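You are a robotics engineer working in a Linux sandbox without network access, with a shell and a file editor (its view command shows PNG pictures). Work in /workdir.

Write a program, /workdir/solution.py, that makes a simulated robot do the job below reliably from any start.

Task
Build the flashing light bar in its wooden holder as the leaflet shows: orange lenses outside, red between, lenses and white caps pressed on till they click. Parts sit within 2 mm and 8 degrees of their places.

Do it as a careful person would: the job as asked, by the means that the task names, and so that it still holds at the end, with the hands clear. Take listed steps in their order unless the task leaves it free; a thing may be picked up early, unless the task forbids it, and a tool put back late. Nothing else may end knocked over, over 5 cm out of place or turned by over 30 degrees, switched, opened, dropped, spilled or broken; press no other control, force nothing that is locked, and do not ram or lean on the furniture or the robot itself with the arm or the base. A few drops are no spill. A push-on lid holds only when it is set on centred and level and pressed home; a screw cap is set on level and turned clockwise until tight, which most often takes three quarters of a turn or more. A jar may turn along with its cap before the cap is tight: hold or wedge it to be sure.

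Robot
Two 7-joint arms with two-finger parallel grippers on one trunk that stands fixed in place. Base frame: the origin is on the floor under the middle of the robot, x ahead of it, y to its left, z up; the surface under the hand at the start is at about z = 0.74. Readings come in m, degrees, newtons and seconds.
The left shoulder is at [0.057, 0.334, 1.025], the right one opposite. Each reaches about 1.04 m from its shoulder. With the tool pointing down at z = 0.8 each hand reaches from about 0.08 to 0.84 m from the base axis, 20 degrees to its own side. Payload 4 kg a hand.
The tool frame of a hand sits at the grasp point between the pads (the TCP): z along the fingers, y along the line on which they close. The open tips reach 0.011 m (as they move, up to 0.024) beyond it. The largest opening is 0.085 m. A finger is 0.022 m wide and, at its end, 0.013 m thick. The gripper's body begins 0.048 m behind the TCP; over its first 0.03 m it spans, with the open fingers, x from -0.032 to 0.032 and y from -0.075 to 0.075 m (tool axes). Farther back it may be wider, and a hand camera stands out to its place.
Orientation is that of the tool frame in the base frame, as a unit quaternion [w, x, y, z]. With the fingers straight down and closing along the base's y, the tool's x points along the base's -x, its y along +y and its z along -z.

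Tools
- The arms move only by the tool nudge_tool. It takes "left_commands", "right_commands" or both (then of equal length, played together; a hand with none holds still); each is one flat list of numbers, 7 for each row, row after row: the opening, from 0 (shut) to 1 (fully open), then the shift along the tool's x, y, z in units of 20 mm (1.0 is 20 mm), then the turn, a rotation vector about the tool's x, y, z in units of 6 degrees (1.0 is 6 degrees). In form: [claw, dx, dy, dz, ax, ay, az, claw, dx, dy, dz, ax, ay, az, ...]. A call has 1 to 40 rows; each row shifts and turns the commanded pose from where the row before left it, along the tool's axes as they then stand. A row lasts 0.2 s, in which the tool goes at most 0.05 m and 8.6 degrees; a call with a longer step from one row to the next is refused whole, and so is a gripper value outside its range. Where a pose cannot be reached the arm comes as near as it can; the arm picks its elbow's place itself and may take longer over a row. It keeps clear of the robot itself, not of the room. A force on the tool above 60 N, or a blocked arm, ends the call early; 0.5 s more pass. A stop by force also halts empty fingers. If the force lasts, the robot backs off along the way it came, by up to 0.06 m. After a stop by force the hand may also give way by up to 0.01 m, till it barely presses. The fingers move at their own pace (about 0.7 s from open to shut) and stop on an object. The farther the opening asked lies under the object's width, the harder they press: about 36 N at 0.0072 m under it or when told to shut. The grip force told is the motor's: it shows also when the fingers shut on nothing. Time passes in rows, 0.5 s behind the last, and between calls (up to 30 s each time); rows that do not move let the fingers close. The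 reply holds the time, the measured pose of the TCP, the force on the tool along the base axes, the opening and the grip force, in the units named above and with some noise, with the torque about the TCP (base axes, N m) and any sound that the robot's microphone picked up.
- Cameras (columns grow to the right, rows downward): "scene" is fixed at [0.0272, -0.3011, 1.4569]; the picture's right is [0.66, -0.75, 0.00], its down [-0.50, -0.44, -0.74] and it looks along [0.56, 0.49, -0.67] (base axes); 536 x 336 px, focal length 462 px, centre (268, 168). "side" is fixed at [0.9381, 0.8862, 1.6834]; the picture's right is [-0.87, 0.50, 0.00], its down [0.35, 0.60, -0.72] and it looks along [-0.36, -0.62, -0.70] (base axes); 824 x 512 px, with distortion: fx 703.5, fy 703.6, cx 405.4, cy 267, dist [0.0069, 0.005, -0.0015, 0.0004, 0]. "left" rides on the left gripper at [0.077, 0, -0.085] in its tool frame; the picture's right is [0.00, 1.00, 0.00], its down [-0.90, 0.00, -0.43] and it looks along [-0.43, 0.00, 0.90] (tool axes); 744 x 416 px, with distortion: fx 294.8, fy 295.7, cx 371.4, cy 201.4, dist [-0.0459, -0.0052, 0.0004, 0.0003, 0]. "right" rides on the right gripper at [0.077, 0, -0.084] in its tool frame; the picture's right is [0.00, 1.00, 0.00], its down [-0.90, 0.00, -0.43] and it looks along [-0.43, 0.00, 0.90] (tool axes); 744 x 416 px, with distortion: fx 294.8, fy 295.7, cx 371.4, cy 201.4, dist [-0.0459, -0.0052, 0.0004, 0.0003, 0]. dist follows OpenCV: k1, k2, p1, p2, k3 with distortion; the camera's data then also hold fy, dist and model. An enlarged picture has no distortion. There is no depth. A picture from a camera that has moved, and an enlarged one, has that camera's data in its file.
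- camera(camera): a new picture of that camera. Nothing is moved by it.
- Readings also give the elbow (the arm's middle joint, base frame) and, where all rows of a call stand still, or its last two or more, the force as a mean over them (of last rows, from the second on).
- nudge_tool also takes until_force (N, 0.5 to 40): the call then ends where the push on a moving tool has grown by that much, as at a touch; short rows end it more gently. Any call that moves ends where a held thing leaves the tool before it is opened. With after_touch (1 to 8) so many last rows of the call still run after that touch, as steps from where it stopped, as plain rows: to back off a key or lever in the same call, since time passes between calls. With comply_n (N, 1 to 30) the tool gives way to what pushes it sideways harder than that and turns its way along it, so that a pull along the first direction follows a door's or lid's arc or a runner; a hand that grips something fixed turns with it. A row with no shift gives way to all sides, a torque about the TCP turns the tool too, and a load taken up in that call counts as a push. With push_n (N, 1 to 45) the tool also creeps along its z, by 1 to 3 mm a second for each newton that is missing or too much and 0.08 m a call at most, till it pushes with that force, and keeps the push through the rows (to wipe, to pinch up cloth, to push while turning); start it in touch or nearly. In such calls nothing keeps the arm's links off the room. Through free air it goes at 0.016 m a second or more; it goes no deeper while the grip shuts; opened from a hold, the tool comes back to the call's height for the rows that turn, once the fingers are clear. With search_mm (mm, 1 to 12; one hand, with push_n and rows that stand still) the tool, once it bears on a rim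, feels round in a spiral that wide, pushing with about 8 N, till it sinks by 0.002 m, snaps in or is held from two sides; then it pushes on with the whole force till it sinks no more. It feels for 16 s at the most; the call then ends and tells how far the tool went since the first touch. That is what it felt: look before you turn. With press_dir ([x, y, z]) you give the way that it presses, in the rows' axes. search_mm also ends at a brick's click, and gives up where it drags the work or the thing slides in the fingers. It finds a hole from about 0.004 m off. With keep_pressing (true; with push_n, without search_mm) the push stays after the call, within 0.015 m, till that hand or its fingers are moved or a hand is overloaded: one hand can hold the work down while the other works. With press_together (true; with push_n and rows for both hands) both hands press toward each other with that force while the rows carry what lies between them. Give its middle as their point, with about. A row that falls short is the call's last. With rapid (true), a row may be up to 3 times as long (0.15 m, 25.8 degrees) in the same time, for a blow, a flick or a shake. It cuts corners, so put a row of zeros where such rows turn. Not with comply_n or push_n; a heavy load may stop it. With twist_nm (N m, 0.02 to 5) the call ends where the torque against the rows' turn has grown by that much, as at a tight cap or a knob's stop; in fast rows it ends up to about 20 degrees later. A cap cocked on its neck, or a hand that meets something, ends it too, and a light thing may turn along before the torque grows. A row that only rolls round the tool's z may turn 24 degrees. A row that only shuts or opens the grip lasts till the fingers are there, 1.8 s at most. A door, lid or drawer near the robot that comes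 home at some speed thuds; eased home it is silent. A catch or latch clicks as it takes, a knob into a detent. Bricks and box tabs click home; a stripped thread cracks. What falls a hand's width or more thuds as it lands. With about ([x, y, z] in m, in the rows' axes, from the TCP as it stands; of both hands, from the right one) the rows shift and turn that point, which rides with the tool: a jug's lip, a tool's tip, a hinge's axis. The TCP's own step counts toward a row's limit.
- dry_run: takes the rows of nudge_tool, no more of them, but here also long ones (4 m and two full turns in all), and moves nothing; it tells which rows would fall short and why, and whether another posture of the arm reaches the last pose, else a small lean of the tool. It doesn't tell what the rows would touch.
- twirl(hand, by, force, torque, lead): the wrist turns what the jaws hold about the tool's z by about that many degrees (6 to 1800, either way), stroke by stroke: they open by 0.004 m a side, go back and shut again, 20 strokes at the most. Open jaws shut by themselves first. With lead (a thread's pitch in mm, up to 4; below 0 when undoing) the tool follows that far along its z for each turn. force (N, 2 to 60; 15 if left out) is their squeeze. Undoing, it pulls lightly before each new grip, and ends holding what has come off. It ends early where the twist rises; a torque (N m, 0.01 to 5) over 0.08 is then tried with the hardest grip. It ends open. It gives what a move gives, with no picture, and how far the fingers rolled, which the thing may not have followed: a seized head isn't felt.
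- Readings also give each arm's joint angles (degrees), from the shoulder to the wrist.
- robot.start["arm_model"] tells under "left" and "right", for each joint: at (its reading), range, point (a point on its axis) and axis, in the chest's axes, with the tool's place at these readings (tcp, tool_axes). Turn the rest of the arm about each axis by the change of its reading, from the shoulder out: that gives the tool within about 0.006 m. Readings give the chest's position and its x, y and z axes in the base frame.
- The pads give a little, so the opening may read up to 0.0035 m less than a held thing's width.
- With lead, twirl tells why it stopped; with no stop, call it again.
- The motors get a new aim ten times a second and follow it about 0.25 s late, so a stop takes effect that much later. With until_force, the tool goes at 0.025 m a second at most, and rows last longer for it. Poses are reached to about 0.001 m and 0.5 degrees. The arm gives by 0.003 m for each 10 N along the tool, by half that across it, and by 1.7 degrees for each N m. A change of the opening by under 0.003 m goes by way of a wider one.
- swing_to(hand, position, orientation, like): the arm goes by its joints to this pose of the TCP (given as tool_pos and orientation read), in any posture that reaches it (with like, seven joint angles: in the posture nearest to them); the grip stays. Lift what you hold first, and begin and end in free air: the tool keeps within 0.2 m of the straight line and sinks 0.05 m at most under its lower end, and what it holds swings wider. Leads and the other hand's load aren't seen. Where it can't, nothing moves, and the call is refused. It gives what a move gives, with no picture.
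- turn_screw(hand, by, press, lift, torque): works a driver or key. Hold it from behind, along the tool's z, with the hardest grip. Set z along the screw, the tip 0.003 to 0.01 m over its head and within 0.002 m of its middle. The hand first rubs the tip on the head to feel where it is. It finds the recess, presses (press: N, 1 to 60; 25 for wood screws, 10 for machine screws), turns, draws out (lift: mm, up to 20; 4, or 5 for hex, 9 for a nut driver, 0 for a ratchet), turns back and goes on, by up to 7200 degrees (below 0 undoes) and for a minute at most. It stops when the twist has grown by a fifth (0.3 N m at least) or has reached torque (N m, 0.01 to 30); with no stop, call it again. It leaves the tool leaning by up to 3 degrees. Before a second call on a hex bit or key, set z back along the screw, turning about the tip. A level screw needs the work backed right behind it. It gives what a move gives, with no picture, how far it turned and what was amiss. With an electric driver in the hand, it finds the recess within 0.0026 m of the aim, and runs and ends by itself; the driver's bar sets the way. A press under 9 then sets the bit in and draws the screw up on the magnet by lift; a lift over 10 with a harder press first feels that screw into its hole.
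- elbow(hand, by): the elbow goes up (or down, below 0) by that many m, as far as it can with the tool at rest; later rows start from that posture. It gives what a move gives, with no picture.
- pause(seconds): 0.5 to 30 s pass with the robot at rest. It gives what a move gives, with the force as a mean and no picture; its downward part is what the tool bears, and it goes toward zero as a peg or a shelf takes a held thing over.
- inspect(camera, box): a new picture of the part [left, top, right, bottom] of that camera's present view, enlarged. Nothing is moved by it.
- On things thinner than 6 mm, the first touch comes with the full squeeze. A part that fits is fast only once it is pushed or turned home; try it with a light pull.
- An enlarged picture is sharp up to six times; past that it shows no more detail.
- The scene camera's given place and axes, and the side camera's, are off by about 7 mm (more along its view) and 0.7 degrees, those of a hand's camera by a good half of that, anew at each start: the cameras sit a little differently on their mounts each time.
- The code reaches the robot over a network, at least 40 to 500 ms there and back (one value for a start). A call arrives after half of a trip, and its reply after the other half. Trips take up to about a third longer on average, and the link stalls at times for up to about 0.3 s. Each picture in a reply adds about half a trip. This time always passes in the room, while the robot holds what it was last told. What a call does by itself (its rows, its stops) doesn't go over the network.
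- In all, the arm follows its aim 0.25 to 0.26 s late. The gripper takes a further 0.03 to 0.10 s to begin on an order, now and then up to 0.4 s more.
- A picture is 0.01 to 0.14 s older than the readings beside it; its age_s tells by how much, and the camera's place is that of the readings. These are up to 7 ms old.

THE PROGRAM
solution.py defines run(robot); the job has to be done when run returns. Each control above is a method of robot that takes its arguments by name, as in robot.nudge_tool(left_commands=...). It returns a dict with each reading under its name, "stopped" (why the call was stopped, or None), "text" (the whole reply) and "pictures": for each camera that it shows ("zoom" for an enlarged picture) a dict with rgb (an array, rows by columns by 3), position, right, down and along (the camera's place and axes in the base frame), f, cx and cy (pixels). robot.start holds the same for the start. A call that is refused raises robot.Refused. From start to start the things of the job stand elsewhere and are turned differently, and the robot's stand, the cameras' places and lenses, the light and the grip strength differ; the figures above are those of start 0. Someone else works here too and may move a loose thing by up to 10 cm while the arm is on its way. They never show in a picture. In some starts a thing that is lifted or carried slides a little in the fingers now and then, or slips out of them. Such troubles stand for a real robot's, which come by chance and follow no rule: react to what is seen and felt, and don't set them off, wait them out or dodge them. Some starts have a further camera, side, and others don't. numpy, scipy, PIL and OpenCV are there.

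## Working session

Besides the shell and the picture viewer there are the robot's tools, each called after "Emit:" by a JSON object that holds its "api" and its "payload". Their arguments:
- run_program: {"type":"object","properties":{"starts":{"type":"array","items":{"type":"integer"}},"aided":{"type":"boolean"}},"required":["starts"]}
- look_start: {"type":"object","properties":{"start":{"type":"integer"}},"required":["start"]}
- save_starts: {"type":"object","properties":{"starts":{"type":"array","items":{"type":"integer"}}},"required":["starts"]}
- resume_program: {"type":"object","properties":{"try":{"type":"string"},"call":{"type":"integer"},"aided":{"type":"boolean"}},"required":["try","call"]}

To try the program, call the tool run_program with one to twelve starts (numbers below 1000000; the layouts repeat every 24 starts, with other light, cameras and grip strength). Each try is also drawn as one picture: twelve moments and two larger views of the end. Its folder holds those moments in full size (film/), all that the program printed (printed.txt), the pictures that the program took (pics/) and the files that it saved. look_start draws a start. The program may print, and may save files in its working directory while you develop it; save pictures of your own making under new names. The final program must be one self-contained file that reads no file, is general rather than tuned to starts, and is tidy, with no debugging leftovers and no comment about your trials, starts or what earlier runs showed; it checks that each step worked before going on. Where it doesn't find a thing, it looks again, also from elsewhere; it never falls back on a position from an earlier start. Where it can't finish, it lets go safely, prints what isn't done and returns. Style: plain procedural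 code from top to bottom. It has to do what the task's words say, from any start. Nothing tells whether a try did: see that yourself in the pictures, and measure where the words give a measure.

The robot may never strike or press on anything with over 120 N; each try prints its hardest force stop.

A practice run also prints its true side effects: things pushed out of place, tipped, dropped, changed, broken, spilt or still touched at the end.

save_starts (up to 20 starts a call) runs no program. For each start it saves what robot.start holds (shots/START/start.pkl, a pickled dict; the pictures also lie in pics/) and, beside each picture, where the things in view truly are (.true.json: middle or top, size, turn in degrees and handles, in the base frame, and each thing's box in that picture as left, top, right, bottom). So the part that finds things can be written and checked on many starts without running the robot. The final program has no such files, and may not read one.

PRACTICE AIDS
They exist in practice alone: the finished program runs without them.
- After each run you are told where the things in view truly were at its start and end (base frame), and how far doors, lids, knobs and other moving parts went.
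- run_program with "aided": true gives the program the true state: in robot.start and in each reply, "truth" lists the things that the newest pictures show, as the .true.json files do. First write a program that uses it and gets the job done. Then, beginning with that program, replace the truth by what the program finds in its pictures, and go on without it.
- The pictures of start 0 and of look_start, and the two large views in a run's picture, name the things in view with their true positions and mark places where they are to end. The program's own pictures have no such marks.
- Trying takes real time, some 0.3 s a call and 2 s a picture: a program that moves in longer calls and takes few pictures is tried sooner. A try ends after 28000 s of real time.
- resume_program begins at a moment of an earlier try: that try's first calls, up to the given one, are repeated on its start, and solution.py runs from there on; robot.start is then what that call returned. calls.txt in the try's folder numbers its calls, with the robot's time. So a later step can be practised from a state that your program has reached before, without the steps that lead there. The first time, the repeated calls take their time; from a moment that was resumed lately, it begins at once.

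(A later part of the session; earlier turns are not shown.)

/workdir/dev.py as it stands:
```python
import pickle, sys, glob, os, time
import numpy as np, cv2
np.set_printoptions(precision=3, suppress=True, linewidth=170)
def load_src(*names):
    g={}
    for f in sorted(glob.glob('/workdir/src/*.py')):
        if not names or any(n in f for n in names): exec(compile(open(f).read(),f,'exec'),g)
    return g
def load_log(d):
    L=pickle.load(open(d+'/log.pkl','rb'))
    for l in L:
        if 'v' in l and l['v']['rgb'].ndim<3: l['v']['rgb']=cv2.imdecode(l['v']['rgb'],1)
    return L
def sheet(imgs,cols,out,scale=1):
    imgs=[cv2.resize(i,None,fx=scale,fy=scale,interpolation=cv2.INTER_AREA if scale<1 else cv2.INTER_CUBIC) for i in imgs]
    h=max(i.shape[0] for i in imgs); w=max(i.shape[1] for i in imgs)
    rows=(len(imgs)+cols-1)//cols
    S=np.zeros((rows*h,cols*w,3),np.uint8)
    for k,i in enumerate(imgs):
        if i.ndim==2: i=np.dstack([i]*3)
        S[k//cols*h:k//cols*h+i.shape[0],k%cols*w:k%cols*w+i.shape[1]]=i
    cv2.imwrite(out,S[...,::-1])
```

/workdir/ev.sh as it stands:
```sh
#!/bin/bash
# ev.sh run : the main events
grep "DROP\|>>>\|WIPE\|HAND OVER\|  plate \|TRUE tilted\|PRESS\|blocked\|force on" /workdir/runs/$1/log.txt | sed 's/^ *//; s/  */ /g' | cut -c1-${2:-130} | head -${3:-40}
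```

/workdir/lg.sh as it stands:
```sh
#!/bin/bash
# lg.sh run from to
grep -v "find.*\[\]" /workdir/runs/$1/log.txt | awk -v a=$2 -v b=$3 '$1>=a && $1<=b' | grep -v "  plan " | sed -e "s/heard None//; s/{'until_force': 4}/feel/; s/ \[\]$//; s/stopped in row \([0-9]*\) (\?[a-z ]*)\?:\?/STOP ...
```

```bash
cd /workdir && cat src/50_planning.py
```

```text
# ---------------------------------------------------------------- how to grip, and where to set down

GRIPS = {                      # the tool's yaws on the part, the height of the grip's middle and of the tips (mm);
                               # a flasher or the cover goes into its seat only with one of its first two yaws
    "flasher": ((0, 180, 90, 270, *(yaw for yaw in range(0, 360, 15) if yaw % 90)), 3, 0),
    "cover": ((90, 270, 0, 180), 13, 8), "cap": (range(0, 360, 15), 7, 4), "lens": (range(0, 360, 15), 11, 7.5),
}
WEB = block(26.2, 22, 13, 16)  # of the cover between its middle holes, as the fingers' edges meet it
CLEARANCE = 1.3 * MM
LEANS = (0, 8, -8, 15, -15, 22, -22, 29, -29, 38, -38)
HALF_TURN = frame([0, 0, 0], turn(UP, 180))
FLATTEST = -45                 # lean for setting down, with the camera on top


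def hand_boxes(width, wide):
    """The hand as boxes in the tool's frame, while it opens from width to wide: x from, to, |y| from, to, front."""
    tip, inner, outer = tip_reach(width) / MM, width / MM / 2, wide / MM / 2
    return np.array([
        (-11, 11, inner, outer + 13, tip), (-11, 11, inner, outer + 15, tip - 9), (-12, 12, inner, outer + 22, tip - 20),
        (-18, 18, 0, outer + 36, tip - 40), (-32, 32, 0, 75, -48), (-42, 42, 0, 45, -78), (50, 100, 0, 45, -66)]) * MM


def room_ahead(pose, boxes, points):
    """How far the hand can go on along its fingers before it comes too close to the points."""
    x, y, z = apply(np.linalg.inv(pose), points).T
    y, room = abs(y), 1.0
    for x_from, x_to, y_from, y_to, front in boxes:
        inside = (x > x_from - CLEARANCE) & (x < x_to + CLEARANCE) & (y > y_from - CLEARANCE / 2) & (y < y_to + CLEARANCE)
        room = min(room, z[inside].min(initial=1.0) - front - CLEARANCE * (front < boxes[0, 4] - MM))
    return room


def box_fronts(pose, boxes):
    return apply(pose, [(x, side * y, front) for *xs, _, y, front in boxes for x in xs for side in (-1, 1)])


def clear_of_leaflet(pose, boxes, part_x):
    """The leaflet stands behind the holder and the parts, and leans back."""
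    corners = box_fronts(pose, boxes)
    return (corners[:, 0] - 0.45 * (corners[:, 2] - TABLE)).max() < max(part_x + 0.035, middle_of_work()[0] + 0.18)


def grip_on(part, axes, offset, slack, floor, points):
    """The tool's pose, the width and the bite of a grip that goes as deep as wanted or possible."""
    _, middle, tips = GRIPS[part["kind"]]
    by_web = part["kind"] == "cover" and abs(part["pose"][:3, 0] @ axes[:, 1]) > 0.7
    body = apply(part["pose"], WEB if by_web else SURFACES[part["kind"]])
    pose = frame(apply(part["pose"], UP * middle * MM) + axes[:, 0] * offset, axes)
    local = apply(np.linalg.inv(pose), body)
    local = local[by_web | (abs(local[:, 0]) < 11 * MM)]
    width = np.ptp(local[:, 1])
    pose = pose @ frame([0, (local[:, 1].max() + local[:, 1].min()) / 2, 0])
    boxes = hand_boxes(width, width + 2 * slack)
    heights = box_fronts(pose, boxes[:1])[:, 2] - lowest(part["kind"], part["pose"])
    depth = min(min(heights.max() - tips * MM, heights.min() - floor) / -axes[2, 2], room_ahead(pose, boxes, points))
    sides = (local[:, 1] > local[:, 1].max() - 1.5 * MM, local[:, 1] < local[:, 1].min() + 1.5 * MM)
    bite = depth + tip_reach(width) - max(local[side, 2].min() for side in sides)
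    return pose @ frame([0, 0, depth]), width, bite, boxes


def in_place(seat, pose, mm, degrees):
    error = change_between(work["holder"] @ seat["place"], pose)
    spin = np.degrees(abs(error[5])) if seat["name"] == "flasher" else 0
    return np.linalg.norm(error[:2]) < mm * MM and max(tilt_of(pose), spin) < degrees


def seat_goals(hand, part, pose, seats):
    """The seats that this hand reaches with such a grip, best first, each with the part's pose in it."""
    goals = []
    for seat in seats:
        for spin in (0,) if part["kind"] == "flasher" else (0, 180):
            goal = work["holder"] @ seat["place"] @ frame([0, 0, 0], turn(UP, spin))
            tool = goal @ np.linalg.inv(part["pose"]) @ pose
            swing = abs(wrist_yaw(hand, tool) - wrist_yaw(hand, pose))
            fitting = seat["name"] == part["name"] and (part["kind"] != "cover" or swing < 95)
            if fitting and can_reach(hand, tool[:3, 3], tool):
                goals.append((strain(hand, tool) + swing / 400, seat, goal))
    return sorted(goals, key=lambda goal: goal[0])


def strain(hand, pose):
    """A cost that grows toward the limits of the wrist and of the arm's reach."""
    twist = abs(SIDE[hand] * wrist_yaw(hand, pose) - sum(YAW_RANGE) / 2)
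    return (twist / 150) ** 4 + 4 * stretch(hand, pose[:3, 3], pose)


def upside_down(kind, up):
    """Whether a part with this up direction in the tool's axes is best turned over from hand to hand."""
    return kind in ("flasher", "lens") and up[2] > 0.91


def righting(up):
    """For a part with this up direction in the tool's axes: the lean that sets it most upright, and its tilt then."""
    leans = np.radians(np.arange(FLATTEST, max(LEANS) + 1))
    heights = -np.sin(leans) * up[0] - np.cos(leans) * up[2]
    return np.degrees(leans[heights.argmax()]), np.degrees(np.arccos(min(heights.max(), 1)))


def plan_grip(part, seats):
    """The best grip on a loose part; it has a seat if the part can go there at once. None if there is no grip."""
    kind, best, junk = part["kind"], None, clutter()
    yaws, _, tips = GRIPS[kind]
    points = obstacles(part)
    points = points[np.linalg.norm(points - part["pose"][:3, 3], axis=1) < 0.14 + 0.06 * (tilt_of(part["pose"]) > 45)]
    for yaw, hand, lean, offset, slack in itertools.product(yaws, SIDE, LEANS, (0, 6, -6, 11, -11), (4.5, 2.5)):
        if abs(lean) > 22 and kind == "cover" or offset and kind != "flasher" and (abs(lean) <= 22 or abs(offset) > 6):
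            continue
        own = part["pose"][:3, :3] @ turn(UP, yaw)
        axes = fingers_down(bearing(own[:, 1]) - 90, lean)
        cost = abs(lean) / 8 + abs(offset) / 10 + (slack < 3) / 2 + 4 * abs(own[2, 1]) + arms[hand]["parked"] / 3
        up = own[:, 2] @ axes
        cost += abs(offset) if upside_down(kind, up) else max(righting(up)[1] - 20, 0) / 3
        cost += 8 * (kind == "flasher" and yaw % 90 > 0)
        square = (kind in ROUND or yaw in yaws[:2]) and not (lean or offset) and tilt_of(part["pose"]) < 5
        if kind == "cover":                                      # one that has fallen is best gripped from outside
            square = yaw in yaws[:2] and abs(lean) <= 15 and on_the_mat(part)
            cost += 3 * ((yaw in yaws[:2]) != on_the_mat(part))
            slack *= 1 if yaw in yaws[:2] else 3
        outdone = best and cost + 10 * (not square) > best["cost"]
        if outdone or not can_reach(hand, part["pose"][:3, 3] + UP * 0.025, axes):
            continue
        turned = dict(part, pose=frame(part["pose"][:3, 3], own)) if kind in ROUND else part
        floor = (tips - 0.8 * (kind == "cover") if square else min(tips, 1.3)) * MM
        pose, width, bite, boxes = grip_on(turned, axes, offset * MM, slack * MM, floor, points)
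        if bite < 2 * MM or not can_reach(hand, pose[:3, 3], pose) or not clear_of_leaflet(pose, boxes, part["pose"][0, 3]):
            continue
        goals = seat_goals(hand, turned, pose, seats) if square and bite > 4 * MM else []
        cost += strain(hand, pose) + (goals[0][0] if goals else 14)
        cost += 8 * max(1 - bite / MM / (6 if kind in ROUND else 4.5), 0)
        cost += 6 * junk[cells(box_fronts(pose, boxes[:3]))].mean() + 3 * (abs(offset) > 6 and yaw % 180 > 0)
        for old in part["failed"]:
            cost += 7 * (angle_between(pose, old) < 20) + 5 * (angle_between(pose @ HALF_TURN, old) < 20)
        cost += 5 * sum(old[:3, 1] @ axes[:, 1] > 0.85 for old in failed_looks(part))
        cost -= distance(hover_over(pose), tool_pose(hand)) < 15 * MM and angle_between(pose, tool_pose(hand)) < 7
        if not best or cost < best["cost"]:
            best = {"cost": cost, "hand": hand, "part": part, "lies": turned["pose"], "pose": pose, "width": width,
                    "wide": width + 2 * slack * MM, "seat": goals[0][1] if goals else None,
                    "goal": goals[0][2] if goals else None}
    return best


def hover_over(pose):
    return ahead(pose, -80 * MM)


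def free_places(hand, load, seats):
    """Tool poses, best first, that set the load upright on free mat, within reach of a hand that reaches a seat."""
    part, here, points = load["part"], tool_pose(hand), obstacles(load["part"])
    room = cv2.distanceTransform(np.uint8(work["bare"] & ~covered(points, CELL)), cv2.DIST_L2, 5) * CELL
    spots = np.stack(np.meshgrid(np.arange(-0.15, 0.15, 0.008), np.arange(-0.23, 0.25, 0.008), 0), axis=-1).reshape(-1, 3)
    spots = spots + middle_of_work()
    takers = [other for other in SIDE for seat in seats if seat["name"] == part["name"]
              and can_reach(other, apply(work["holder"] @ seat["place"], UP * 0.03), fingers_down(SIDE[other] * 90))]
    needed = np.min([stretch(other, spots + UP * 0.08, fingers_down(0)) for other in takers or SIDE], axis=0)
    shunned = (needed > REACH - 0.01) * (15 + 400 * (needed - REACH))
    shunned += 4 * sum(np.linalg.norm(spots - old[:3, 3], axis=1) < 0.06 for old in part["laid"])
    boxes, options = hand_boxes(load["width"], load["wide"]), []
    lean, tilt = righting(load["grip"][:3, 2])
    outline = SURFACES[part["kind"]][::3 if part["kind"] != "cover" else 29]
    if part["kind"] == "flasher":
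        outline = np.vstack([outline, block(22, 56, 0, 0)])
    yaw = wrist_yaw(hand, here)
    spins = range(-90, 91, 15) if lean >= min(LEANS) else SIDE[hand] * np.array([135, 150, 165]) - yaw
    if part["kind"] == "cover":
        spins = [wrap(2 * (bearing(work["holder"][:, 0]) - bearing((here @ load["grip"])[:, 0]))) / 2]
    for spin in spins:
        tool = frame([0, 0, 0], fingers_down(yaw + spin, lean))
        held = tool @ load["grip"]
        low = min(lowest(part["kind"], held), box_fronts(tool, boxes)[:, 2].min())
        tool = shifted(tool, -np.append(centre(part["kind"], held)[:2], low))
        foot = np.vstack([apply(tool @ load["grip"], outline), box_fronts(tool, boxes[:1])])
        free = room[cells(spots[:, None] + foot)].min(axis=1)
        costs = shunned - np.minimum(free, (15 + tilt / 5) * MM) / MM + abs(spin) / 90
        costs += 8 * np.linalg.norm(spots - here[:3, 3], axis=1)
        usable = (free > 0) & can_reach(hand, spots + tool[:3, 3], tool)
        options += [(cost, shifted(tool, spot)) for cost, spot in zip(costs[usable], spots[usable])]
    poses = (pose for _, pose in sorted(options, key=lambda option: option[0]))
    return (pose for pose in poses if room_ahead(pose, boxes, points) > 0 and clear_of_leaflet(pose, boxes, 0))


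def plan_set_down(hand, load, seats):
    """The tool's pose for setting the load down, if possible where the next grip can take it to a seat."""
    part, lay = load["part"], load["part"]["pose"]
    poses = list(itertools.islice(free_places(hand, load, seats), 0, 600, 40)) or [load["taken at"]]
    for pose in poses + poses[:1]:
        part["pose"] = laid_flat(part["kind"], pose @ load["grip"])
        if (plan_grip(part, seats) or {}).get("seat"):
            break
    part["pose"] = lay
    return pose


def carry_height(hand, goal):
    """How high the TCP has to go for its load to clear what is on the way, and no higher: a fall is then short."""
    load, here = arms[hand]["load"], tool_pose(hand)
    if min(tilt_of(here), tilt_of(goal)) < 163:
        return CARRY
    points = obstacles(load["part"])
    tops = np.full(work["bare"].shape, TABLE + SHAPES["lens"][:, 2].max())
    np.maximum.at(tops, cells(points), points[:, 2])
    tops = cv2.dilate(tops, disc(5))
    body = np.vstack([apply(load["grip"], SURFACES[load["part"]["kind"]][::5]),
                      slab(22, load["width"] / MM + 30, tip_reach(load["width"]) / MM)])
    places = [(pose[2, 3], apply(pose, body)) for pose in path(hand, here, goal, 8 * MM)]
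    return 9 * MM + max(z + (tops[cells(swept)] - swept[:, 2]).max() for z, swept in places)


def way_to_wipe(part, seats, points):
    """Where to draw a part: into the seat that it has nearly reached, closer to an arm, or into the open."""
    middle = centre(part["kind"], part["pose"])
    near = [work["holder"] @ seat["place"] for seat in seats if in_place(seat, part["pose"], 7, 20)]
    hand = nearer_hand(middle)
    if near:
        way = near[0][:3, 3] - part["pose"][:3, 3]
    elif not can_reach(hand, middle, fingers_down(0, 15)):
        way = arms[hand]["shoulder"] - middle
    else:
        way = middle - points[np.argsort(np.linalg.norm(points - middle, axis=1))[:300]].mean(axis=0)
    length = min(np.linalg.norm(way[:2]) + (2 if near else 8) * MM, 25 * MM)
    return heading(bearing(way) + 137.5 * max(len(part["failed"]) - 2, 0)) * length


def plan_wipe(part, seats):
    """A hand, its pose with a finger tip's edge on the part, and the way to draw it."""
    points, boxes, options = obstacles(part), hand_boxes(0, 0), []
    top = centre(part["kind"], part["pose"]) + UP * SHAPES[part["kind"]][:, 2].max() / 2
    way = way_to_wipe(part, seats, points)
    for hand, yaw, lean in itertools.product(SIDE, range(0, 360, 15), (25, -35, FLATTEST)):
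        axes = fingers_down(bearing(work["holder"][:, 0]) + yaw, lean)
        pose = frame(top - axes @ [np.sign(lean) * 11 * MM, 0, tip_reach(0)], axes)
        if can_reach(hand, pose[:3, 3], pose) and clear_of_leaflet(pose, boxes, top[0]):
            room = min(room_ahead(shifted(pose, way * share), boxes, points) for share in (0, 1))
            options.append((strain(hand, pose) - min(room, 4 * MM) / MM + abs(lean) / 5, hand, pose))
    if not options:
        raise Trouble(f"the {part['name']} lies out of reach")
    return *min(options, key=lambda option: option[0])[1:], way
```

```bash
cd /workdir && cat src/60_assembly.py
```

```text
# ---------------------------------------------------------------- taking, setting down and fitting

RISE = {"flasher": 8, "cover": 12, "cap": 8, "lens": 6}      # how high over its seat a part may meet a rim, in mm
TRIES = 90
MEETING = (0.5, 0, TABLE + 0.32)                             # where one hand passes a part to the other
GIVE = np.array([0.15, 0.15, 0.5]) * MM                      # of the arm, for each newton


def look_again(robot, hand, part):
    """Measures a loose part anew from close by; one that is gone is struck from the list."""
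    kind, old = part["kind"], part["pose"]
    view = look(robot, hand, apply(old, SHAPES[kind]), 30)
    upright = kind == "flasher" and tilt_of(old) < 90
    middle = old[:3, 3] if upright else on_table(centre(kind, old))
    for fallen in (True,) if kind == "cover" and tilt_of(old) > 5 else (False, True):
        if any(other is part for other in take_stock(view, kind, middle, [0.07 if kind == "cover" else 0.025] * 2, fallen)):
            return
    if upright and tilt_of(old) > 20:                            # seen at a slant, the print tells less
        part["pose"], score = fit_print(view, old, (4, 4, 4, 5, 5, 5), (1.0, 0.5))
        if score > 0.45:
            return
    forget(part)
    work["look at"] = middle
    work["unseen"].append(frame(middle, view["tool"][:3, :3]))
    raise Trouble(f"the {part['name']} is not where it was seen")


def approach(robot, plan, seats):
    """Hovers over the part and plans anew by what is seen there, till the plan stands."""
    part = plan["part"]
    for _ in range(4):
        hand = plan["hand"]
        arms[hand]["width"] = plan["wide"]
        if not plan["seat"] and not on_the_mat(part):            # how a fallen part lies shows best from above
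            view_from(robot, hand, centre(part["kind"], part["pose"]), SIDE[hand] * wrist_yaw(hand, plan["pose"]), 0.18)
        else:
            travel(robot, hand, hover_over(plan["pose"]))
        look_again(robot, hand, part)
        plan, old = plan_grip(part, seats), plan
        if not plan:
            raise Trouble(f"there is no room to grip the {part['name']}")
        steady = not plan["seat"] or angle_between(plan["pose"], old["pose"]) < 20
        if plan["hand"] == hand and distance(plan["lies"], old["lies"]) < 0.015 and steady:
            return plan
    raise Trouble(f"no steady view of the {part['name']}")


def grasp(robot, hand, kind, width):
    """Shuts the fingers, mildly on a thin flasher; tells whether they stopped on something of that width."""
    set_fingers(robot, hand, width - 4 * MM if kind == "flasher" else 0)
    return max(width - 11 * MM, arms[hand]["width"] + MM) < opening(hand) < width + 3 * MM


def take(robot, plan):
    """Goes down by touch and grips. The thin flashers need the finger tips right down."""
    hand, part, pose = plan["hand"], plan["part"], plan["pose"]
    thin = part["kind"] == "flasher"
    arms[hand]["width"] = plan["wide"]
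    part["failed"].append(pose)
    move(robot, hand, hover_over(pose), ahead(pose, -40 * MM))
    if (feel_toward(robot, hand, ahead(pose, -34 * MM), ahead(pose, -12 * MM)) > 4 * MM
            or feel_toward(robot, hand, ahead(pose, -8 * MM), ahead(pose, 2.5 * MM * thin)) > 3.5 * MM):
        move(robot, hand, hover_over(pose))
        look_again(robot, hand, part)
        raise Trouble(f"the fingers met something on the way to the {part['name']}")
    for _ in range(4):
        x, _, z = change_between(pose, tool_pose(hand))[:3]
        if plan["seat"] and (abs(x) > 0.6 * MM or z < -1.2 * MM and not now["stopped"]):
            feel_toward(robot, hand, ahead(pose, 1.2 * MM * thin))
    if not grasp(robot, hand, part["kind"], plan["width"]):
        set_fingers(robot, hand, plan["wide"])
        move(robot, hand, hover_over(pose))
        look_again(robot, hand, part)
        raise Trouble(f"the fingers did not close on the {part['name']} as they should")
    part["failed"].pop()
    x, _, z = change_between(pose, tool_pose(hand))[:3]
    grip = shifted(np.linalg.inv(pose) @ plan["lies"], [-x, 0, -z])
    arms[hand]["load"] = {"part": part, "grip": grip, "width": opening(hand), "wide": plan["wide"], "taken at": pose}
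    move(robot, hand, shifted(pose, UP * 0.02), step=10 * MM)
    check_load(hand)


def let_go(robot, hand, wide):
    """Opens the fingers and draws them back; the part stays where it was held."""
    load, arms[hand]["load"] = arms[hand]["load"], None
    load["part"].update(pose=tool_pose(hand) @ load["grip"], failed=[])
    set_fingers(robot, hand, wide)
    move(robot, hand, ahead(tool_pose(hand), -15 * MM))
    move(robot, hand, ahead(tool_pose(hand), -65 * MM))


def hand_over(robot, giver):
    """Passes the load, tips to tips, to the other hand, which then holds it the other way up; tells that hand."""
    taker, load = other_hand(giver), arms[giver]["load"]
    kind = load["part"]["kind"]
    travel(robot, giver, frame(MEETING, fingers_down(SIDE[giver] * 90, -90)))
    lies = tool_pose(giver) @ load["grip"]
    axes = max((fingers_down(yaw) for yaw in range(0, 360, 90)), key=lambda axes: lies[0, :3] @ axes[:, 0])
    width = np.ptp(SHAPES[kind] @ axes[:, 1])
    pose = lies @ frame(UP * (GRIPS[kind][2] * MM + tip_reach(width)), axes)
    arms[taker].update(width=width + 16 * MM, parked=False)
    move(robot, taker, ahead(pose, -150 * MM), ahead(pose, -25 * MM))
    check_load(giver)
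    arrived = not now["stopped"] and feel_toward(robot, taker, ahead(pose, -12 * MM), pose) <= 3 * MM
    if not arrived or not grasp(robot, taker, kind, width):
        set_fingers(robot, taker, width + 16 * MM)
        move(robot, taker, ahead(pose, -80 * MM))
        raise Trouble(f"the {taker} hand did not get hold of the {load['part']['name']}")
    arms[taker]["load"] = dict(load, grip=np.linalg.inv(pose) @ lies, width=opening(taker), wide=width + 9 * MM)
    let_go(robot, giver, load["width"] + 17 * MM)
    return taker


def set_down(robot, hand, seats):
    """Sets the load on free mat, turned toward upright; there it falls onto its nearest side."""
    load = arms[hand]["load"]
    part = load["part"]
    pose = plan_set_down(hand, load, seats)
    part["laid"].append(pose)
    travel(robot, hand, above(pose, 18), carry_height(hand, pose))
    feel_toward(robot, hand, above(pose, -3))
    check_load(hand)
    let_go(robot, hand, load["wide"])
    part["pose"] = laid_flat(part["kind"], part["pose"])


def wipe(robot, part, seats):
    """Draws a part along under a finger tip, where it cannot be gripped."""
    hand, pose, way = plan_wipe(part, seats)
    part["failed"].append(pose)
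    arms[hand]["width"] = 0
    travel(robot, hand, ahead(pose, -25 * MM))
    feel_toward(robot, hand, ahead(pose, -8 * MM), ahead(pose, 5 * MM), step=4 * MM)
    play(robot, hand, [shifted(tool_pose(hand), way * share) for share in np.linspace(0.1, 1, 8)],
         push_n=4, press_dir=(-UP @ pose[:3, :3]).tolist())
    move(robot, hand, above(tool_pose(hand), 10), step=5 * MM)
    arms[hand]["width"] = 50 * MM
    move(robot, hand, hover_over(pose))
    look_again(robot, hand, part)


def check_grip(robot, hand):
    """Looks how a flasher sits in the fingers: they must be at its middle to pass between the brackets."""
    load = arms[hand]["load"]
    expected = tool_pose(hand) @ load["grip"]
    view = look(robot, hand, apply(expected, SHAPES["flasher"]), 22)
    guesses = [fit_print(view, nudged(expected, in_units((x, 0, 0, 0, 0, 0))), (3, 0.5, 2, 1, 8, 1), (1.0, 0.5))
               for x in (0, -3, 3, -6, 6)]
    pose, score = fit_print(view, max(guesses, key=lambda fit: fit[1])[0], (3, 1, 1.5, 1, 8, 1), (0.5, 0.25))
    if score > 0.65:
        grip = np.linalg.inv(view["tool"]) @ pose
        if abs(grip[0, 3]) > 1.2 * MM or distance(pose, expected) > 2.2 * MM or angle_between(pose, expected) > 4:
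            load["grip"] = grip
            raise Trouble("the flasher sits askew in the fingers")
        load["grip"][0, 3] = grip[0, 3]


def height_over(hand, pose):
    return (tool_pose(hand)[2, 3] - pose[2, 3]) / MM


def push(robot, hand, force, rows=5, **options):
    """Presses along the fingers, then lets the arm's spring relax."""
    play(robot, hand, [tool_pose(hand)] * rows, push_n=force, **options)
    play(robot, hand, [shifted(tool_pose(hand), GIVE * now[hand + "_ft_force"])])
    check_load(hand)


def lower_in(robot, hand, entry, tool, rise, tries):
    """Goes down gently by the entry pose; after a touch it lifts a little and tries just beside. Tells the height left."""
    jams = 0
    for attempt in range(tries):
        aside = tool[:3, :3] @ (heading(137.5 * attempt) * [1, 0.6, 0]) * 0.5 * MM * np.sqrt(max(attempt - 1, 0))
        entered = height_over(hand, tool) < rise - 2.5
        way = [above(tool, rise - 2.5)] if entered else [above(entry, rise + 1.5), above(entry, rise - 2.5)]
        feel_toward(robot, hand, *(shifted(pose, aside) for pose in way), above(tool, -2), step=1.5 * MM)
        check_load(hand)
        jams += entered
        if height_over(hand, tool) < 1.5 or jams == tries // 4:
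            break
    return height_over(hand, tool)


def feel_round(robot, hand, tool, force):
    """Searches for the way in with a wider spiral; tells how high over the seat the hand ends."""
    push(robot, hand, force, 2, search_mm=4)
    return height_over(hand, tool)


def click_on(robot, hand, tool, rise):
    """Sets a cap or a lens on its place and presses it home; tells whether it clicked."""
    for _ in range(3):
        feel_toward(robot, hand, above(tool, rise + 2), above(tool, -2), step=3 * MM)
        check_load(hand)
        if height_over(hand, tool) > 4 and not now["clicked"]:
            feel_round(robot, hand, tool, 9)
        push(robot, hand, 10 if now["clicked"] else 18)
        if now["clicked"]:
            return True
        move(robot, hand, above(tool, rise + 3))
    return False


def fit_in(robot, hand, seat, goal):
    """Sets the held part into its seat by touch, and presses it on if it is to click."""
    load = arms[hand]["load"]
    part, kind = load["part"], load["part"]["kind"]
    rise = RISE[kind]
    hover = above(goal @ np.linalg.inv(load["grip"]), rise + 10 + 10 * (kind == "cover"))
    travel(robot, hand, hover, carry_height(hand, hover))
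    if kind == "flasher":
        check_grip(robot, hand)
    tool = goal @ np.linalg.inv(load["grip"])
    entry = tool @ frame([load["grip"][0, 3] * (kind == "flasher"), 0, 0])
    move(robot, hand, above(entry, rise + 3))
    now["clicked"] = False
    if kind == "flasher":
        home = lower_in(robot, hand, entry, tool, rise, 11) < 5      # what then still catches is wiped in later
    elif kind == "cover":
        home = lower_in(robot, hand, entry, tool, rise, 12) < 1.5 or feel_round(robot, hand, tool, 9) < 1.5
    else:
        home = click_on(robot, hand, tool, rise)
    if not home:
        move(robot, hand, above(tool, rise + 10), step=5 * MM)
        work["look at"] = goal[:3, 3]
        raise Trouble(f"the {part['name']} did not go into its place")
    let_go(robot, hand, load["width"] + 17 * MM)
    part.update(seat=seat, pose=goal)
    seat["part"] = part


def on_holder(some):
    area = covered(apply(work["holder"], SURFACES["holder"]), CELL)
    return [part for part in some if area[cells(part["pose"][:3, 3])]]


def next_parts(robot, seats):
    """The loose parts for these seats; those that lie on the holder alone, as they may be in the way."""
    def wanted():
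        return [part for part in loose_parts() if any(seat["name"] == part["name"] for seat in seats)]

    def trusted():                                               # what keeps failing may be a look-alike
        return [part for part in wanted() if on_holder([part]) or len(part["failed"] + failed_looks(part)) % 4 < 3]
    search(robot, seats[0]["name"].split()[-1], lambda: len(trusted()) >= len(seats))
    return on_holder(wanted()) or trusted() or wanted()


def free_hands(robot, seats):
    """After a trouble: what is still in the fingers is set down on the mat."""
    for hand in SIDE:
        if arms[hand]["load"]:
            note(robot.pause(seconds=0.5))
            check_load(hand)
            set_down(robot, hand, seats)


def press_down(robot, hand, seat):
    """Presses on a part with shut fingers; tells whether its top is then at the right height."""
    kind = seat["part"]["kind"]
    top = apply(seat["part"]["pose"], UP * SHAPES[kind][:, 2].max())
    tool = frame(top + UP * tip_reach(0), fingers_down(SIDE[hand] * 180))
    arms[hand]["width"] = 0
    travel(robot, hand, above(tool, 20))
    feel_toward(robot, hand, above(tool, -3), step=2.5 * MM)
    push(robot, hand, 18 if kind in ROUND else 6)
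    height = height_over(hand, tool)
    move(robot, hand, above(tool, 30), step=10 * MM)
    return -3.5 < height < 1.5


def view_holder(robot, yaw):
    """A picture of the whole bar, and the hand that took it."""
    hand = nearer_hand(middle_of_work())
    arms[hand]["width"] = FULL_OPENING
    view_from(robot, hand, middle_of_work() + UP * 0.02, yaw, 0.2, 14 * (yaw == 0))
    return look(robot, hand, apply(work["holder"], block(240, 70, 14, 44))), hand


def check_plate(robot):
    """The back plate lies loose and may have been lifted onto the holder's blocks; it is then set in again."""
    for yaw in (0, 180, 0, 180):
        view, hand = view_holder(robot, yaw)
        pose, score = max((fit_outline([view], nudged(work["holder"], in_units((0, y, 0, 0, 0, spin))), PLATE, cool,
                                       (8, 8, 4, 8, 2, 4), 8) for y in (0, -10, 10) for spin in (0, -5, 5)),
                          key=lambda fit: fit[1])
        if score > 0.5 and np.linalg.norm(apply(pose, PLATE) - apply(work["holder"], PLATE), axis=1).max() < 4 * MM:
            return True
        if score > 0.5:
            grip = min((frame(UP * 29.5 * MM, fingers_down(spin)) for spin in (0, 180)),
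                       key=lambda grip: strain(hand, pose @ grip))
            home = work["holder"] @ grip
            arms[hand]["width"] = 66 * MM
            travel(robot, hand, above(pose @ grip, 20))
            feel_toward(robot, hand, pose @ grip)
            if grasp(robot, hand, "plate", 52 * MM):
                move(robot, hand, above(tool_pose(hand), 5), above(home, 9), step=3 * MM)
                lower_in(robot, hand, home, home, 6, 12)
            set_fingers(robot, hand, 66 * MM)
            move(robot, hand, above(home, 50), step=10 * MM)
            for part in on_holder(loose_parts()):
                forget(part)
            work["look at"] = middle_of_work()
    return False


def review(robot, seats):
    """Looks at a finished step, from two sides if need be. What is not seen or felt in place counts as loose."""
    doubts = [(seat, []) for seat in seats]
    for yaw in (0, 180):
        if doubts:
            view, hand = view_holder(robot, yaw)
            doubts = [(seat, find(view, seat["part"]["kind"], seat["part"]["pose"][:3, 3], NEAR) or fits)
                      for seat, fits in doubts]
            doubts = [(seat, fits) for seat, fits in doubts if not (fits and in_place(seat, fits[0][0], 2.7, 4))]
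    for seat, fits in doubts:
        part = seat["part"]
        if part["kind"] == "flasher" or not press_down(robot, hand, seat):
            seat["part"] = part["seat"] = None
            if fits:
                part["pose"] = fits[0][0]
            else:
                forget(part)
                work["look at"] = part["pose"][:3, 3]
    for seat in seats:
        if not seat["part"]:
            raise Trouble(f"the {seat['name']} is not in its place")


def nearly_in(part, seats):
    """Whether it is a flasher that just catches on the rim of a pocket, and may yet be wiped in."""
    close = any(in_place(seat, part["pose"], 5, 15) for seat in seats)
    return close and part["kind"] == "flasher" and len(part["failed"]) < 3


def advance(robot, seats):
    """Takes the easiest next step toward filling one of these seats; tells whether there was one."""
    wanted = next_parts(robot, seats)
    for part, seat in itertools.product(wanted, seats):
        on_plate = abs(part["pose"][2, 3] - TABLE - 14 * MM) < 4 * MM
        if part["kind"] not in ROUND and on_plate and in_place(seat, part["pose"], 2.7, 4):
            part["seat"], seat["part"] = seat, part
            return True
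    plans = [plan for plan in (plan_grip(part, seats) for part in wanted if not nearly_in(part, seats)) if plan]
    if plans:
        plan = approach(robot, min(plans, key=lambda plan: plan["cost"]), seats)
        take(robot, plan)
        hand, grip = plan["hand"], arms[plan["hand"]]["load"]["grip"]
        if plan["seat"]:
            fit_in(robot, hand, plan["seat"], plan["goal"])
        elif upside_down(plan["part"]["kind"], grip[:3, 2]) and abs(centre(plan["part"]["kind"], grip)[0]) < 4 * MM:
            set_down(robot, hand_over(robot, hand), seats)
        else:
            set_down(robot, hand, seats)
    elif wanted:
        wipe(robot, wanted[0], seats)
    return bool(wanted)


def build(robot, steps):
    """Works through the leaflet's steps; after a trouble it goes on from what it then sees."""
    step, jolted = 0, False
    for tries_left in reversed(range(TRIES)):
        empty = [seat for seat in steps[step] if not seat["part"]]
        try:
            free_hands(robot, empty)
            if jolted and any(part["kind"] == "cover" and on_the_mat(part) for part in loose_parts()):
                step, jolted = 0, False                          # a mishap may have shifted the plate or a flasher
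                if not check_plate(robot):
                    print("Trouble: the back plate does not lie in the holder")
                    break
            elif not empty:
                review(robot, steps[step])
                step += 1
            elif tries_left > 2 and not advance(robot, empty):
                break
        except (Trouble, robot.Refused) as trouble:
            print("Trouble:", trouble)
            jolted = step < 2
        if step == len(steps):
            return True
    return False


def run(robot):
    for memory in (arms, now, work, parts):
        memory.clear()
    steps = [[{"name": name, "place": frame([x * MM, 0, z * MM]), "part": None} for name, x, z in step] for step in STEPS]
    work["unseen"] = []
    set_up_arms(robot)
    built = False
    try:
        for hand in SIDE:
            park(robot, hand, swing=True)
        get_to_know(robot)
        built = build(robot, steps)
    except (Trouble, robot.Refused) as trouble:
        print("Trouble:", trouble)
    for hand in SIDE:
        with contextlib.suppress(robot.Refused):
            park(robot, hand)
    missing = [seat["name"] for seats in steps for seat in seats if not seat["part"]]
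    print("The light bar is built." if built else "Not done: " + (", ".join(missing) or "the last check"))
```

```bash
cd /workdir && ./lg.sh 052_start307 1485 1600 220 | head -70
```

```text
1487.1 R feel miss [-1.4 0.1 -4.2] F [0.7, -0.4, -0.6] w 34.7/0N 
1488.2 R feel miss [0.2 -0.0 0.3] F [0.4, 0.0, 0.2] w 34.7/0N 
1489.2 R {} miss [0.1 0.0 0.2] F [0.8, -1.1, -0.1] w 18.3/21N 
1490.2 took w 18.3 grip [-0.4 -0.0 32.4]
1490.2 FIT cover 0.0
1490.2 carry 80 to [0.2 0.0 78.4] yaw -180 lean 0
1492.5 DROP cover [-0.1 -0.3 77.9]
1494.5 >>> Trouble: the cover slipped out of the fingers
1501.0 look #96 survey
1501.0 find cover ['[-3.2 -2.4 20.0] y-90 t1 q0.83'] t 2.3
1501.0 SEEN cover [2.4 -3.2 6.0](-1.0 -0.2 0.3) True
1508.5 look #97 look_again
1508.5 find cover ['[1.9 2.0 26.7] y-91 t15 q0.81', '[-0.8 27.4 18.3] y-91 t3 q0.74'] t 2.8
1508.5 TAKE cover right
1516.2 R feel miss [-0.3 -0.1 1.5] F [-1.1, 0.5, 0.3] w 82.1/0N 
1517.6 R feel miss [-0.0 0.3 -1.5] F [0.6, 0.3, 0.2] w 82.1/0N 
1519.3 R {} miss [0.1 0.1 0.1] F [-0.3, -0.5, -0.1] w 51.9/21N 
1520.4 took w 51.9 grip [-1.1 2.0 14.3]
1520.4 carry 71 to [-0.1 2.7 42.4] yaw -90 lean 0
1524.3 R feel miss [0.6 0.6 1.2] F [-0.5, 0.8, 0.6] w 51.9/20N 
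1524.3 part-goal [-2.2 2.5 12.3](14.9 -3.0 -0.4)
1527.2 PLATE CHECK
1531.5 look #98 view_holder
1539.0 look #99 view_holder
1545.8 R feel miss [-0.9 -1.2 -0.1] F [0.5, 0.2, 0.3] w 66.4/0N 
1547.4 R {} miss [2.2 0.0 3.8] F [0.9, -0.9, 4.3] w 0.1/11N 
1554.9 look #100 view_holder
1562.4 look #101 view_holder
1568.9 R feel miss [0.3 1.0 0.9] F [-0.4, 0.0, 0.7] w 65.9/0N 
1570.3 R {} miss [-1.9 0.0 -0.6] F [-2.5, 0.7, 1.2] w 52.2/21N 
1572.2 R {} miss [1.4 2.1 8.6] F [-4.8, 0.9, 10.9] w 52.2/21N 
1573.6 R feel miss [1.6 1.4 19.2] F [-3.0, 0.1, 0.8] w 52.2/21N STOP4
1574.8 R feel miss [1.5 1.3 19.2] F [-1.8, 0.7, 1.9] w 52.2/21N STOP3
1576.1 R feel miss [1.5 1.3 19.2] F [-3.0, -0.2, 1.1] w 52.2/21N STOP4
1577.1 R feel miss [1.5 1.2 19.2] F [-3.1, 0.6, 1.2] w 52.2/21N STOP2
1578.4 R feel miss [1.6 1.2 19.2] F [-3.9, 0.6, 2.2] w 52.2/21N STOP3
1579.6 R feel miss [1.5 1.2 19.2] F [-3.1, 1.1, 0.4] w 52.2/21N STOP3
1580.5 R feel miss [1.4 1.2 19.3] F [-3.3, -0.1, 2.3] w 52.2/20N STOP2
1581.5 R feel miss [1.5 1.2 19.2] F [-3.9, 1.4, 0.8] w 52.2/21N STOP2
1582.5 R feel miss [1.5 1.2 19.2] F [-2.7, 0.0, 1.3] w 52.2/21N STOP2
1583.5 R feel miss [1.4 1.2 19.3] F [-3.4, -0.4, 1.1] w 52.2/20N STOP2
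1584.5 R feel miss [1.4 1.2 19.3] F [-2.1, -0.1, 1.3] w 52.2/21N STOP2
1585.5 R feel miss [1.4 1.2 19.3] F [-2.4, 0.9, 0.9] w 52.2/21N STOP2
1586.5 R {} miss [1.5 -0.2 -0.4] F [0.5, 0.1, 0.3] w 67.0/0N 
1587.8 plate False
1587.8 >>> Trouble: the back plate does not lie in the holder
1592.2 >>> Not done: cover, cap, cap, orange lens, red lens, red lens, orange lens
1596.0 look #102 run
1596.0 >>> verdict [('cap', -104), ('cap', 104), ('orange lens', -72), ('red lens', -24), ('red lens', 24), ('orange lens', 72)]
```

```bash
cd /workdir && ./ev.sh 052_start306 170 60; echo; grep -n "DROP cap" runs/052_start306/log.txt | tail -1; tail -90 runs/052_start306/log.txt | cut -c1-200 | head -60; cat dbg/x11.py; cat sv.py
```

```text
129.5 DROP flasher [0.3 70.9 56.9]
131.7 >>> Trouble: the flasher slipped out of the fingers
136.3 plate True
174.9 >>> Trouble: the fingers did not close on the flasher as they should
182.0 plate True
182.0 WIPE flasher [-1.0 67.9 14.7] left yaw 60 [1.8 6.1 0.0]
196.3 >>> Trouble: the flasher is not where it was seen
204.7 plate True
208.0 WIPE flasher [0.2 68.1 14.7] left yaw -0 [-0.1 5.9 0.0]
234.2 WIPE flasher [0.7 69.0 15.4] left yaw -0 [-0.8 5.0 0.0]
247.2 WIPE flasher [1.4 68.5 15.2] left yaw -0 [-1.9 5.3 0.0]
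347.3 >>> Trouble: the flasher is not where it was seen
355.2 plate True
475.5 DROP flasher [97.2 142.9 56.0]
477.9 >>> Trouble: the flasher slipped out of the fingers
483.9 plate True
695.9 DROP cap [-0.5 -105.4 77.5]
698.3 >>> Trouble: the cap slipped out of the fingers
702.8 WIPE cap [36.1 -78.8 3.0] right yaw -15 [20.5 2.7 0.0]
732.4 TRUE tilted white post cap [0.673, -0.069, 0.747] -90.0 88
735.2 >>> Trouble: the cap is not where it was seen
778.2 TRUE tilted white post cap [0.673, -0.069, 0.766] -90.0 89
784.3 TRUE tilted white post cap [0.714, -0.088, 0.768] -95.0 44
786.4 TRUE tilted white post cap [0.715, -0.089, 0.75] -95.0 44
807.9 TRUE tilted white post cap [0.72, -0.086, 0.769] -78.0 91
814.2 TRUE tilted white post cap [0.73, -0.138, 0.768] -85.0 46
816.4 TRUE tilted white post cap [0.729, -0.137, 0.751] -85.0 46
817.6 TRUE tilted white post cap [0.749, -0.128, 0.747] -41.0 180
825.6 >>> Trouble: the cap is not where it was seen
876.6 TRUE tilted white post cap [0.749, -0.128, 0.767] -41.0 180
882.1 TRUE tilted white post cap [0.576, -0.265, 0.746] 91.0 90
882.1 DROP cap [-28.8 -261.5 231.2]
892.9 >>> Trouble: the cap slipped out of the fingers
998.6 >>> Trouble: the cap is not where it was seen
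1023.5 >>> Trouble: the cap is not where it was seen
1040.5 >>> Trouble: the cap is not where it was seen
1175.5 >>> Trouble: the cap is not where it was seen
1310.8 >>> Trouble: the cap is not where it was seen
1461.7 >>> Trouble: the cap is not where it was seen
1843.6 >>> Trouble: the cap is not where it was seen
1968.2 >>> Traceback (most recent call last):

576: 882.1 DROP cap [-28.8 -261.5 231.2]
1461.7 look #100 look_again
1461.7   find cap [] t 0.1
1461.7   find cap [] t 0.0
1461.7 >>> Trouble: the cap is not where it was seen
1464.7 look #101 survey
1464.7   find cap [] t 13.3
1486.5 look #102 survey
1486.5   find cap [] t 9.4
1499.2 look #103 survey
1499.2   find cap ['[-58.9 -269.9 7.4] y173 t90 q0.80'] t 11.3
1518.7 look #104 survey
1518.7   find cap [] t 10.4
1532.8 look #105 survey
1532.8   find cap ['[0.9 103.5 29.7] y1 t5 q0.92', '[-1.1 22.9 7.5] y5 t90 q0.75'] t 12.2
1553.5 look #106 survey
1553.5   find cap ['[-51.2 -270.8 -0.0] y7 t0 q0.82'] t 5.9
1568.2 look #107 survey
1568.2   find cap [] t 10.3
1587.4 look #108 survey
1587.4   find cap [] t 6.1
1601.5     JOINTS left at [724.1 307.5 945.0] yaw 0 lean 0 [-7.3, 60.2, -38.5, 33.3, 32.7, 92.5, 167.0]
1601.5 look #109 survey
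1601.5   find cap ['[-5.0 364.9 7.5] y-10 t90 q0.73'] t 9.5
1618.1 look #110 survey
1618.1   find cap [] t 15.8
1645.2 look #111 survey
1645.2   find cap [] t 7.2
1655.7 look #112 survey
1655.7   find cap ['[-56.8 -268.5 7.4] y-2 t90 q0.73'] t 14.4
1681.3 look #113 survey
1681.3   find cap ['[0.1 104.0 31.5] y-2 t4 q0.92', '[6.9 17.4 7.5] y-7 t90 q0.75'] t 17.0
1702.0 look #114 survey
1702.0   find cap [] t 10.4
1723.7 look #115 survey
1723.7   find cap ['[-49.8 -269.1 -0.0] y-10 t0 q0.78'] t 8.3
1743.4 look #116 survey
1743.4   find cap [] t 11.6
1766.1 look #117 survey
1766.1   find cap [] t 4.9
1782.3 look #118 survey
1782.3   find cap [] t 7.6
1794.8 look #119 survey
1794.8   find cap ['[-34.9 541.6 7.4] y-18 t90 q0.86'] t 15.2
1818.1 look #120 survey
1818.1   find cap [] t 6.9
1828.5 look #121 survey
1828.5   find cap ['[-10.0 18.8 29.0] y-26 t78 q0.76'] t 9.4
1828.5   SEEN cap [-122.8 -10.0 -1.0](-66.4 53.5 73.0) False
1828.5   plan cap [-10.0 18.8 29.0] t 0.9 right cost 23.4 yaw -173 lean 0 w 15.3/24.3 z 53.8 seat None
1843.6 look #122 look_again
1843.6   find cap [] t 0.1
1843.6   find cap [] t 0.0
1843.6 >>> Trouble: the cap is not where it was seen
1854.1 look #123 survey
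1854.1   find cap ['[-0.9 101.9 32.5] y-2 t6 q0.92'] t 7.4
1870.7 look #124 survey
1870.7   find cap [] t 11.0
1885.0 look #125 survey
1885.0   find cap ['[-59.6 -269.6 7.4] y175 t90 q0.82'] t 8.9
1903.5 look #126 survey

def _play11(r, m, t, robot, hand, poses, **k):
    J = now[hand + '_joint angles']
    if abs(J[4]) > 70 or J[5] < 10 or abs(J[6]) > 165:
        say('    JOINTS', hand, 'at', mm(tool_pose(hand)[:3, 3]), 'yaw %.0f lean %.0f' % (wrist_yaw(hand, tool_pose(hand)), 180 - tilt_of(tool_pose(hand))), J)
wrapped('play', None, _play11)
_survey11 = survey
SURVEYS = []
def survey(*a, **k):
    SURVEYS.append(1)
    if len(SURVEYS) > 75: raise RuntimeError('too many surveys')
    return _survey11(*a, **k)
from dev import *
# sv.py run cols scale idx...
L=load_log(sys.argv[1]); ims=[]
for i in sys.argv[4:]:
    for k in ([int(i)] if i.lstrip('-').isdigit() else [k for k,l in enumerate(L) if l['tag']==i]):
        im=L[k]['v']['rgb'].copy(); cv2.putText(im,'%d %s %.0f'%(k,L[k]['tag'],L[k]['clock']),(5,25),0,.8,(255,255,0),2); ims.append(im)
sheet(ims,int(sys.argv[2]),'tmp/a.png',float(sys.argv[3]))
```

```bash
cd /workdir && ./ev.sh 052_start302 150 40; grep -c JOINTS runs/052_start30*/log.txt; grep -c "fell short" runs/052_start30*/log.txt; cat dbg/x5.py; cat dev.py
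```

```text
231.1 >>> Trouble: the flasher sits askew in the fingers
254.7 plate True
342.6 DROP flasher [-37.1 -71.8 55.3]
344.9 >>> Trouble: the flasher slipped out of the fingers
356.6 plate True
424.6 >>> Trouble: the flasher sits askew in the fingers
450.1 plate True
510.8 >>> Trouble: the fingers met something on the way to the cover
519.9 plate True
642.4 DROP cap [-45.3 -40.6 76.4]
644.7 >>> Trouble: the cap slipped out of the fingers
673.5 >>> Trouble: there is no room to grip the cap
673.5 WIPE cap [-3.9 24.6 19.9] left yaw 30 [-8.5 -1.4 0.0]
694.3 >>> Trouble: the cap is not where it was seen
726.7 TRUE tilted white post cap [0.673, 0.024, 0.77] -174.0 44
727.9 >>> Trouble: the fingers did not close on the cap as they should
739.2 >>> Trouble: there is no room to grip the cap
739.2 WIPE cap [-1.1 26.1 20.7] left yaw 30 [-2.4 -7.8 0.0]
786.3 >>> Trouble: the fingers did not close on the cap as they should
812.3 >>> Trouble: the cap is not where it was seen
1155.7 >>> Trouble: there is no room to grip the cap
1155.7 WIPE cap [-5.7 18.1 19.8] left yaw -0 [-8.1 3.1 0.0]
1188.8 >>> Trouble: there is no room to grip the cap
1188.8 WIPE cap [-4.2 18.6 20.2] left yaw 45 [-6.0 6.0 0.0]
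1210.5 >>> Trouble: the cap is not where it was seen
1279.7 >>> Trouble: the fingers did not close on the cap as they should
1297.5 >>> Trouble: the fingers did not close on the cap as they should
1316.0 >>> Trouble: the fingers did not close on the cap as they should
1339.3 >>> Trouble: the fingers did not close on the cap as they should
1357.2 TRUE tilted white post cap [0.681, 0.026, 0.768] 147.0 79
1358.6 >>> Trouble: the fingers did not close on the cap as they should
1374.8 TRUE tilted white post cap [0.678, 0.023, 0.767] 158.0 89
1377.9 >>> Trouble: the fingers did not close on the cap as they should
1397.4 TRUE tilted white post cap [0.669, 0.026, 0.767] -14.0 86
1399.4 >>> Trouble: the fingers did not close on the cap as they should
1419.4 >>> Trouble: the fingers did not close on the cap as they should
1438.9 >>> Trouble: the fingers did not close on the cap as they should
1459.4 >>> Trouble: the cap is not where it was seen
1502.2 >>> Trouble: the fingers did not close on the cap as they should
1529.8 >>> Trouble: the fingers did not close on the cap as they should
runs/052_start300/log.txt:5
runs/052_start301/log.txt:5
runs/052_start302/log.txt:11
runs/052_start303/log.txt:5
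runs/052_start304/log.txt:0
runs/052_start305/log.txt:8
runs/052_start306/log.txt:28
runs/052_start307/log.txt:2
runs/052_start300/log.txt:0
runs/052_start301/log.txt:0
runs/052_start302/log.txt:0
runs/052_start303/log.txt:0
runs/052_start304/log.txt:0
runs/052_start305/log.txt:0
runs/052_start306/log.txt:0
runs/052_start307/log.txt:0

rng = np.random.default_rng(int(time.time() * 1000) % 100000)
DROPS = []
_play5 = play
def play(robot, hand, poses, **options):
    arm = arms[hand]
    if not (arm['load'] and 5 < len(poses) <= 40 and not options and len(DROPS) < 5 and distance(tool_pose(hand), poses[-1], 2) > .05 and rng.random() < (.7 if arm['load']['part']['kind'] == 'cover' and 'cover' not in DROPS else .17)):
        return _play5(robot, hand, poses, **options)
    k = int(rng.integers(2, len(poses) - 1)); steps = [tool_pose(hand)] + poses[:k + 2]
    rows = [[(arm['width'] if i < k else arm['load']['width'] + .010) / FULL_OPENING, *change_between(a, b).round(6) / ROW_UNITS] for i, (a, b) in enumerate(zip(steps, steps[1:]))]
    note(robot.nudge_tool(**{hand + '_commands': np.ravel(rows).tolist()}))
    DROPS.append(arm['load']['part']['kind']); say('DROP', arm['load']['part']['name'], rel(tool_pose(hand)))
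    _play5(robot, hand, [above(tool_pose(hand), 20)], ) if False else None
    w = arm['width']; arm['width'] = arm['load']['width'] + .010; _play5(robot, hand, [above(tool_pose(hand), 25)])
    arm['width'] = w; _play5(robot, hand, [tool_pose(hand)])
import pickle, sys, glob, os, time
import numpy as np, cv2
np.set_printoptions(precision=3, suppress=True, linewidth=170)
def load_src(*names):
    g={}
    for f in sorted(glob.glob('/workdir/src/*.py')):
        if not names or any(n in f for n in names): exec(compile(open(f).read(),f,'exec'),g)
    return g
def load_log(d):
    L=pickle.load(open(d+'/log.pkl','rb'))
    for l in L:
        if 'v' in l and l['v']['rgb'].ndim<3: l['v']['rgb']=cv2.imdecode(l['v']['rgb'],1)
    return L
def sheet(imgs,cols,out,scale=1):
    imgs=[cv2.resize(i,None,fx=scale,fy=scale,interpolation=cv2.INTER_AREA if scale<1 else cv2.INTER_CUBIC) for i in imgs]
    h=max(i.shape[0] for i in imgs); w=max(i.shape[1] for i in imgs)
    rows=(len(imgs)+cols-1)//cols
    S=np.zeros((rows*h,cols*w,3),np.uint8)
    for k,i in enumerate(imgs):
        if i.ndim==2: i=np.dstack([i]*3)
        S[k//cols*h:k//cols*h+i.shape[0],k%cols*w:k%cols*w+i.shape[1]]=i
    cv2.imwrite(out,S[...,::-1])
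```

```bash
cd /workdir && ./lg.sh 052_start306 860 900 200; python sv.py runs/052_start306 2 0.9 103 106 115 125
```

```text
870.4 JOINTS right at [709.9 -139.2 797.5] yaw 16 lean 38 [-7.8, 56.6, -40.1, 97.1, 108.3, 27.0, 90.6]
872.7 R feel miss [0.7 -0.8 0.8] F [0.7, 0.3, -0.1] w 23.9/0N 
872.7 JOINTS right at [727.7 -135.3 777.2] yaw 16 lean 38 [-6.4, 60.0, -39.0, 93.6, 110.2, 27.1, 89.8]
874.1 R feel miss [0.4 -0.3 -0.4] F [0.3, 0.1, 0.8] w 23.9/0N 
874.1 JOINTS right at [734.5 -132.8 766.5] yaw 16 lean 38 [-5.8, 61.6, -38.6, 92.0, 110.9, 27.0, 89.6]
875.3 R {} miss [-0.5 0.4 0.9] F [0.0, -0.2, -0.5] w 14.4/30N 
875.3 JOINTS right at [734.0 -132.4 767.4] yaw 16 lean 38 [-5.8, 61.5, -38.5, 92.0, 110.7, 26.9, 89.8]
876.6 TRUE tilted white post cap [0.749, -0.128, 0.767] -41.0 180
876.6 JOINTS right at [733.9 -132.7 786.9] yaw 16 lean 38 [-6.3, 59.4, -39.3, 91.9, 104.9, 26.4, 95.2]
876.6 took w 14.4 grip [-4.1 0.0 20.4]
876.6 carry 85 to [92.9 -155.1 26.1] yaw -135 lean 45
882.1 TRUE tilted white post cap [0.576, -0.265, 0.746] 91.0 90
882.1 DROP cap [-28.8 -261.5 231.2]
883.1 R {} miss [0.2 -0.5 0.0] F [-0.4, 0.3, 0.2] w 24.5/0N 
884.5 R {} miss [0.0 0.4 -0.5] F [-0.7, 0.0, -0.3] w 0.1/24N 
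892.9 JOINTS right at [717.8 -148.2 785.1] yaw -135 lean 45 [-20.6, 62.8, -40.4, 93.7, -25.7, -0.2, 79.6]
892.9 >>> Trouble: the cap slipped out of the fingers
899.6 look #59 survey
```

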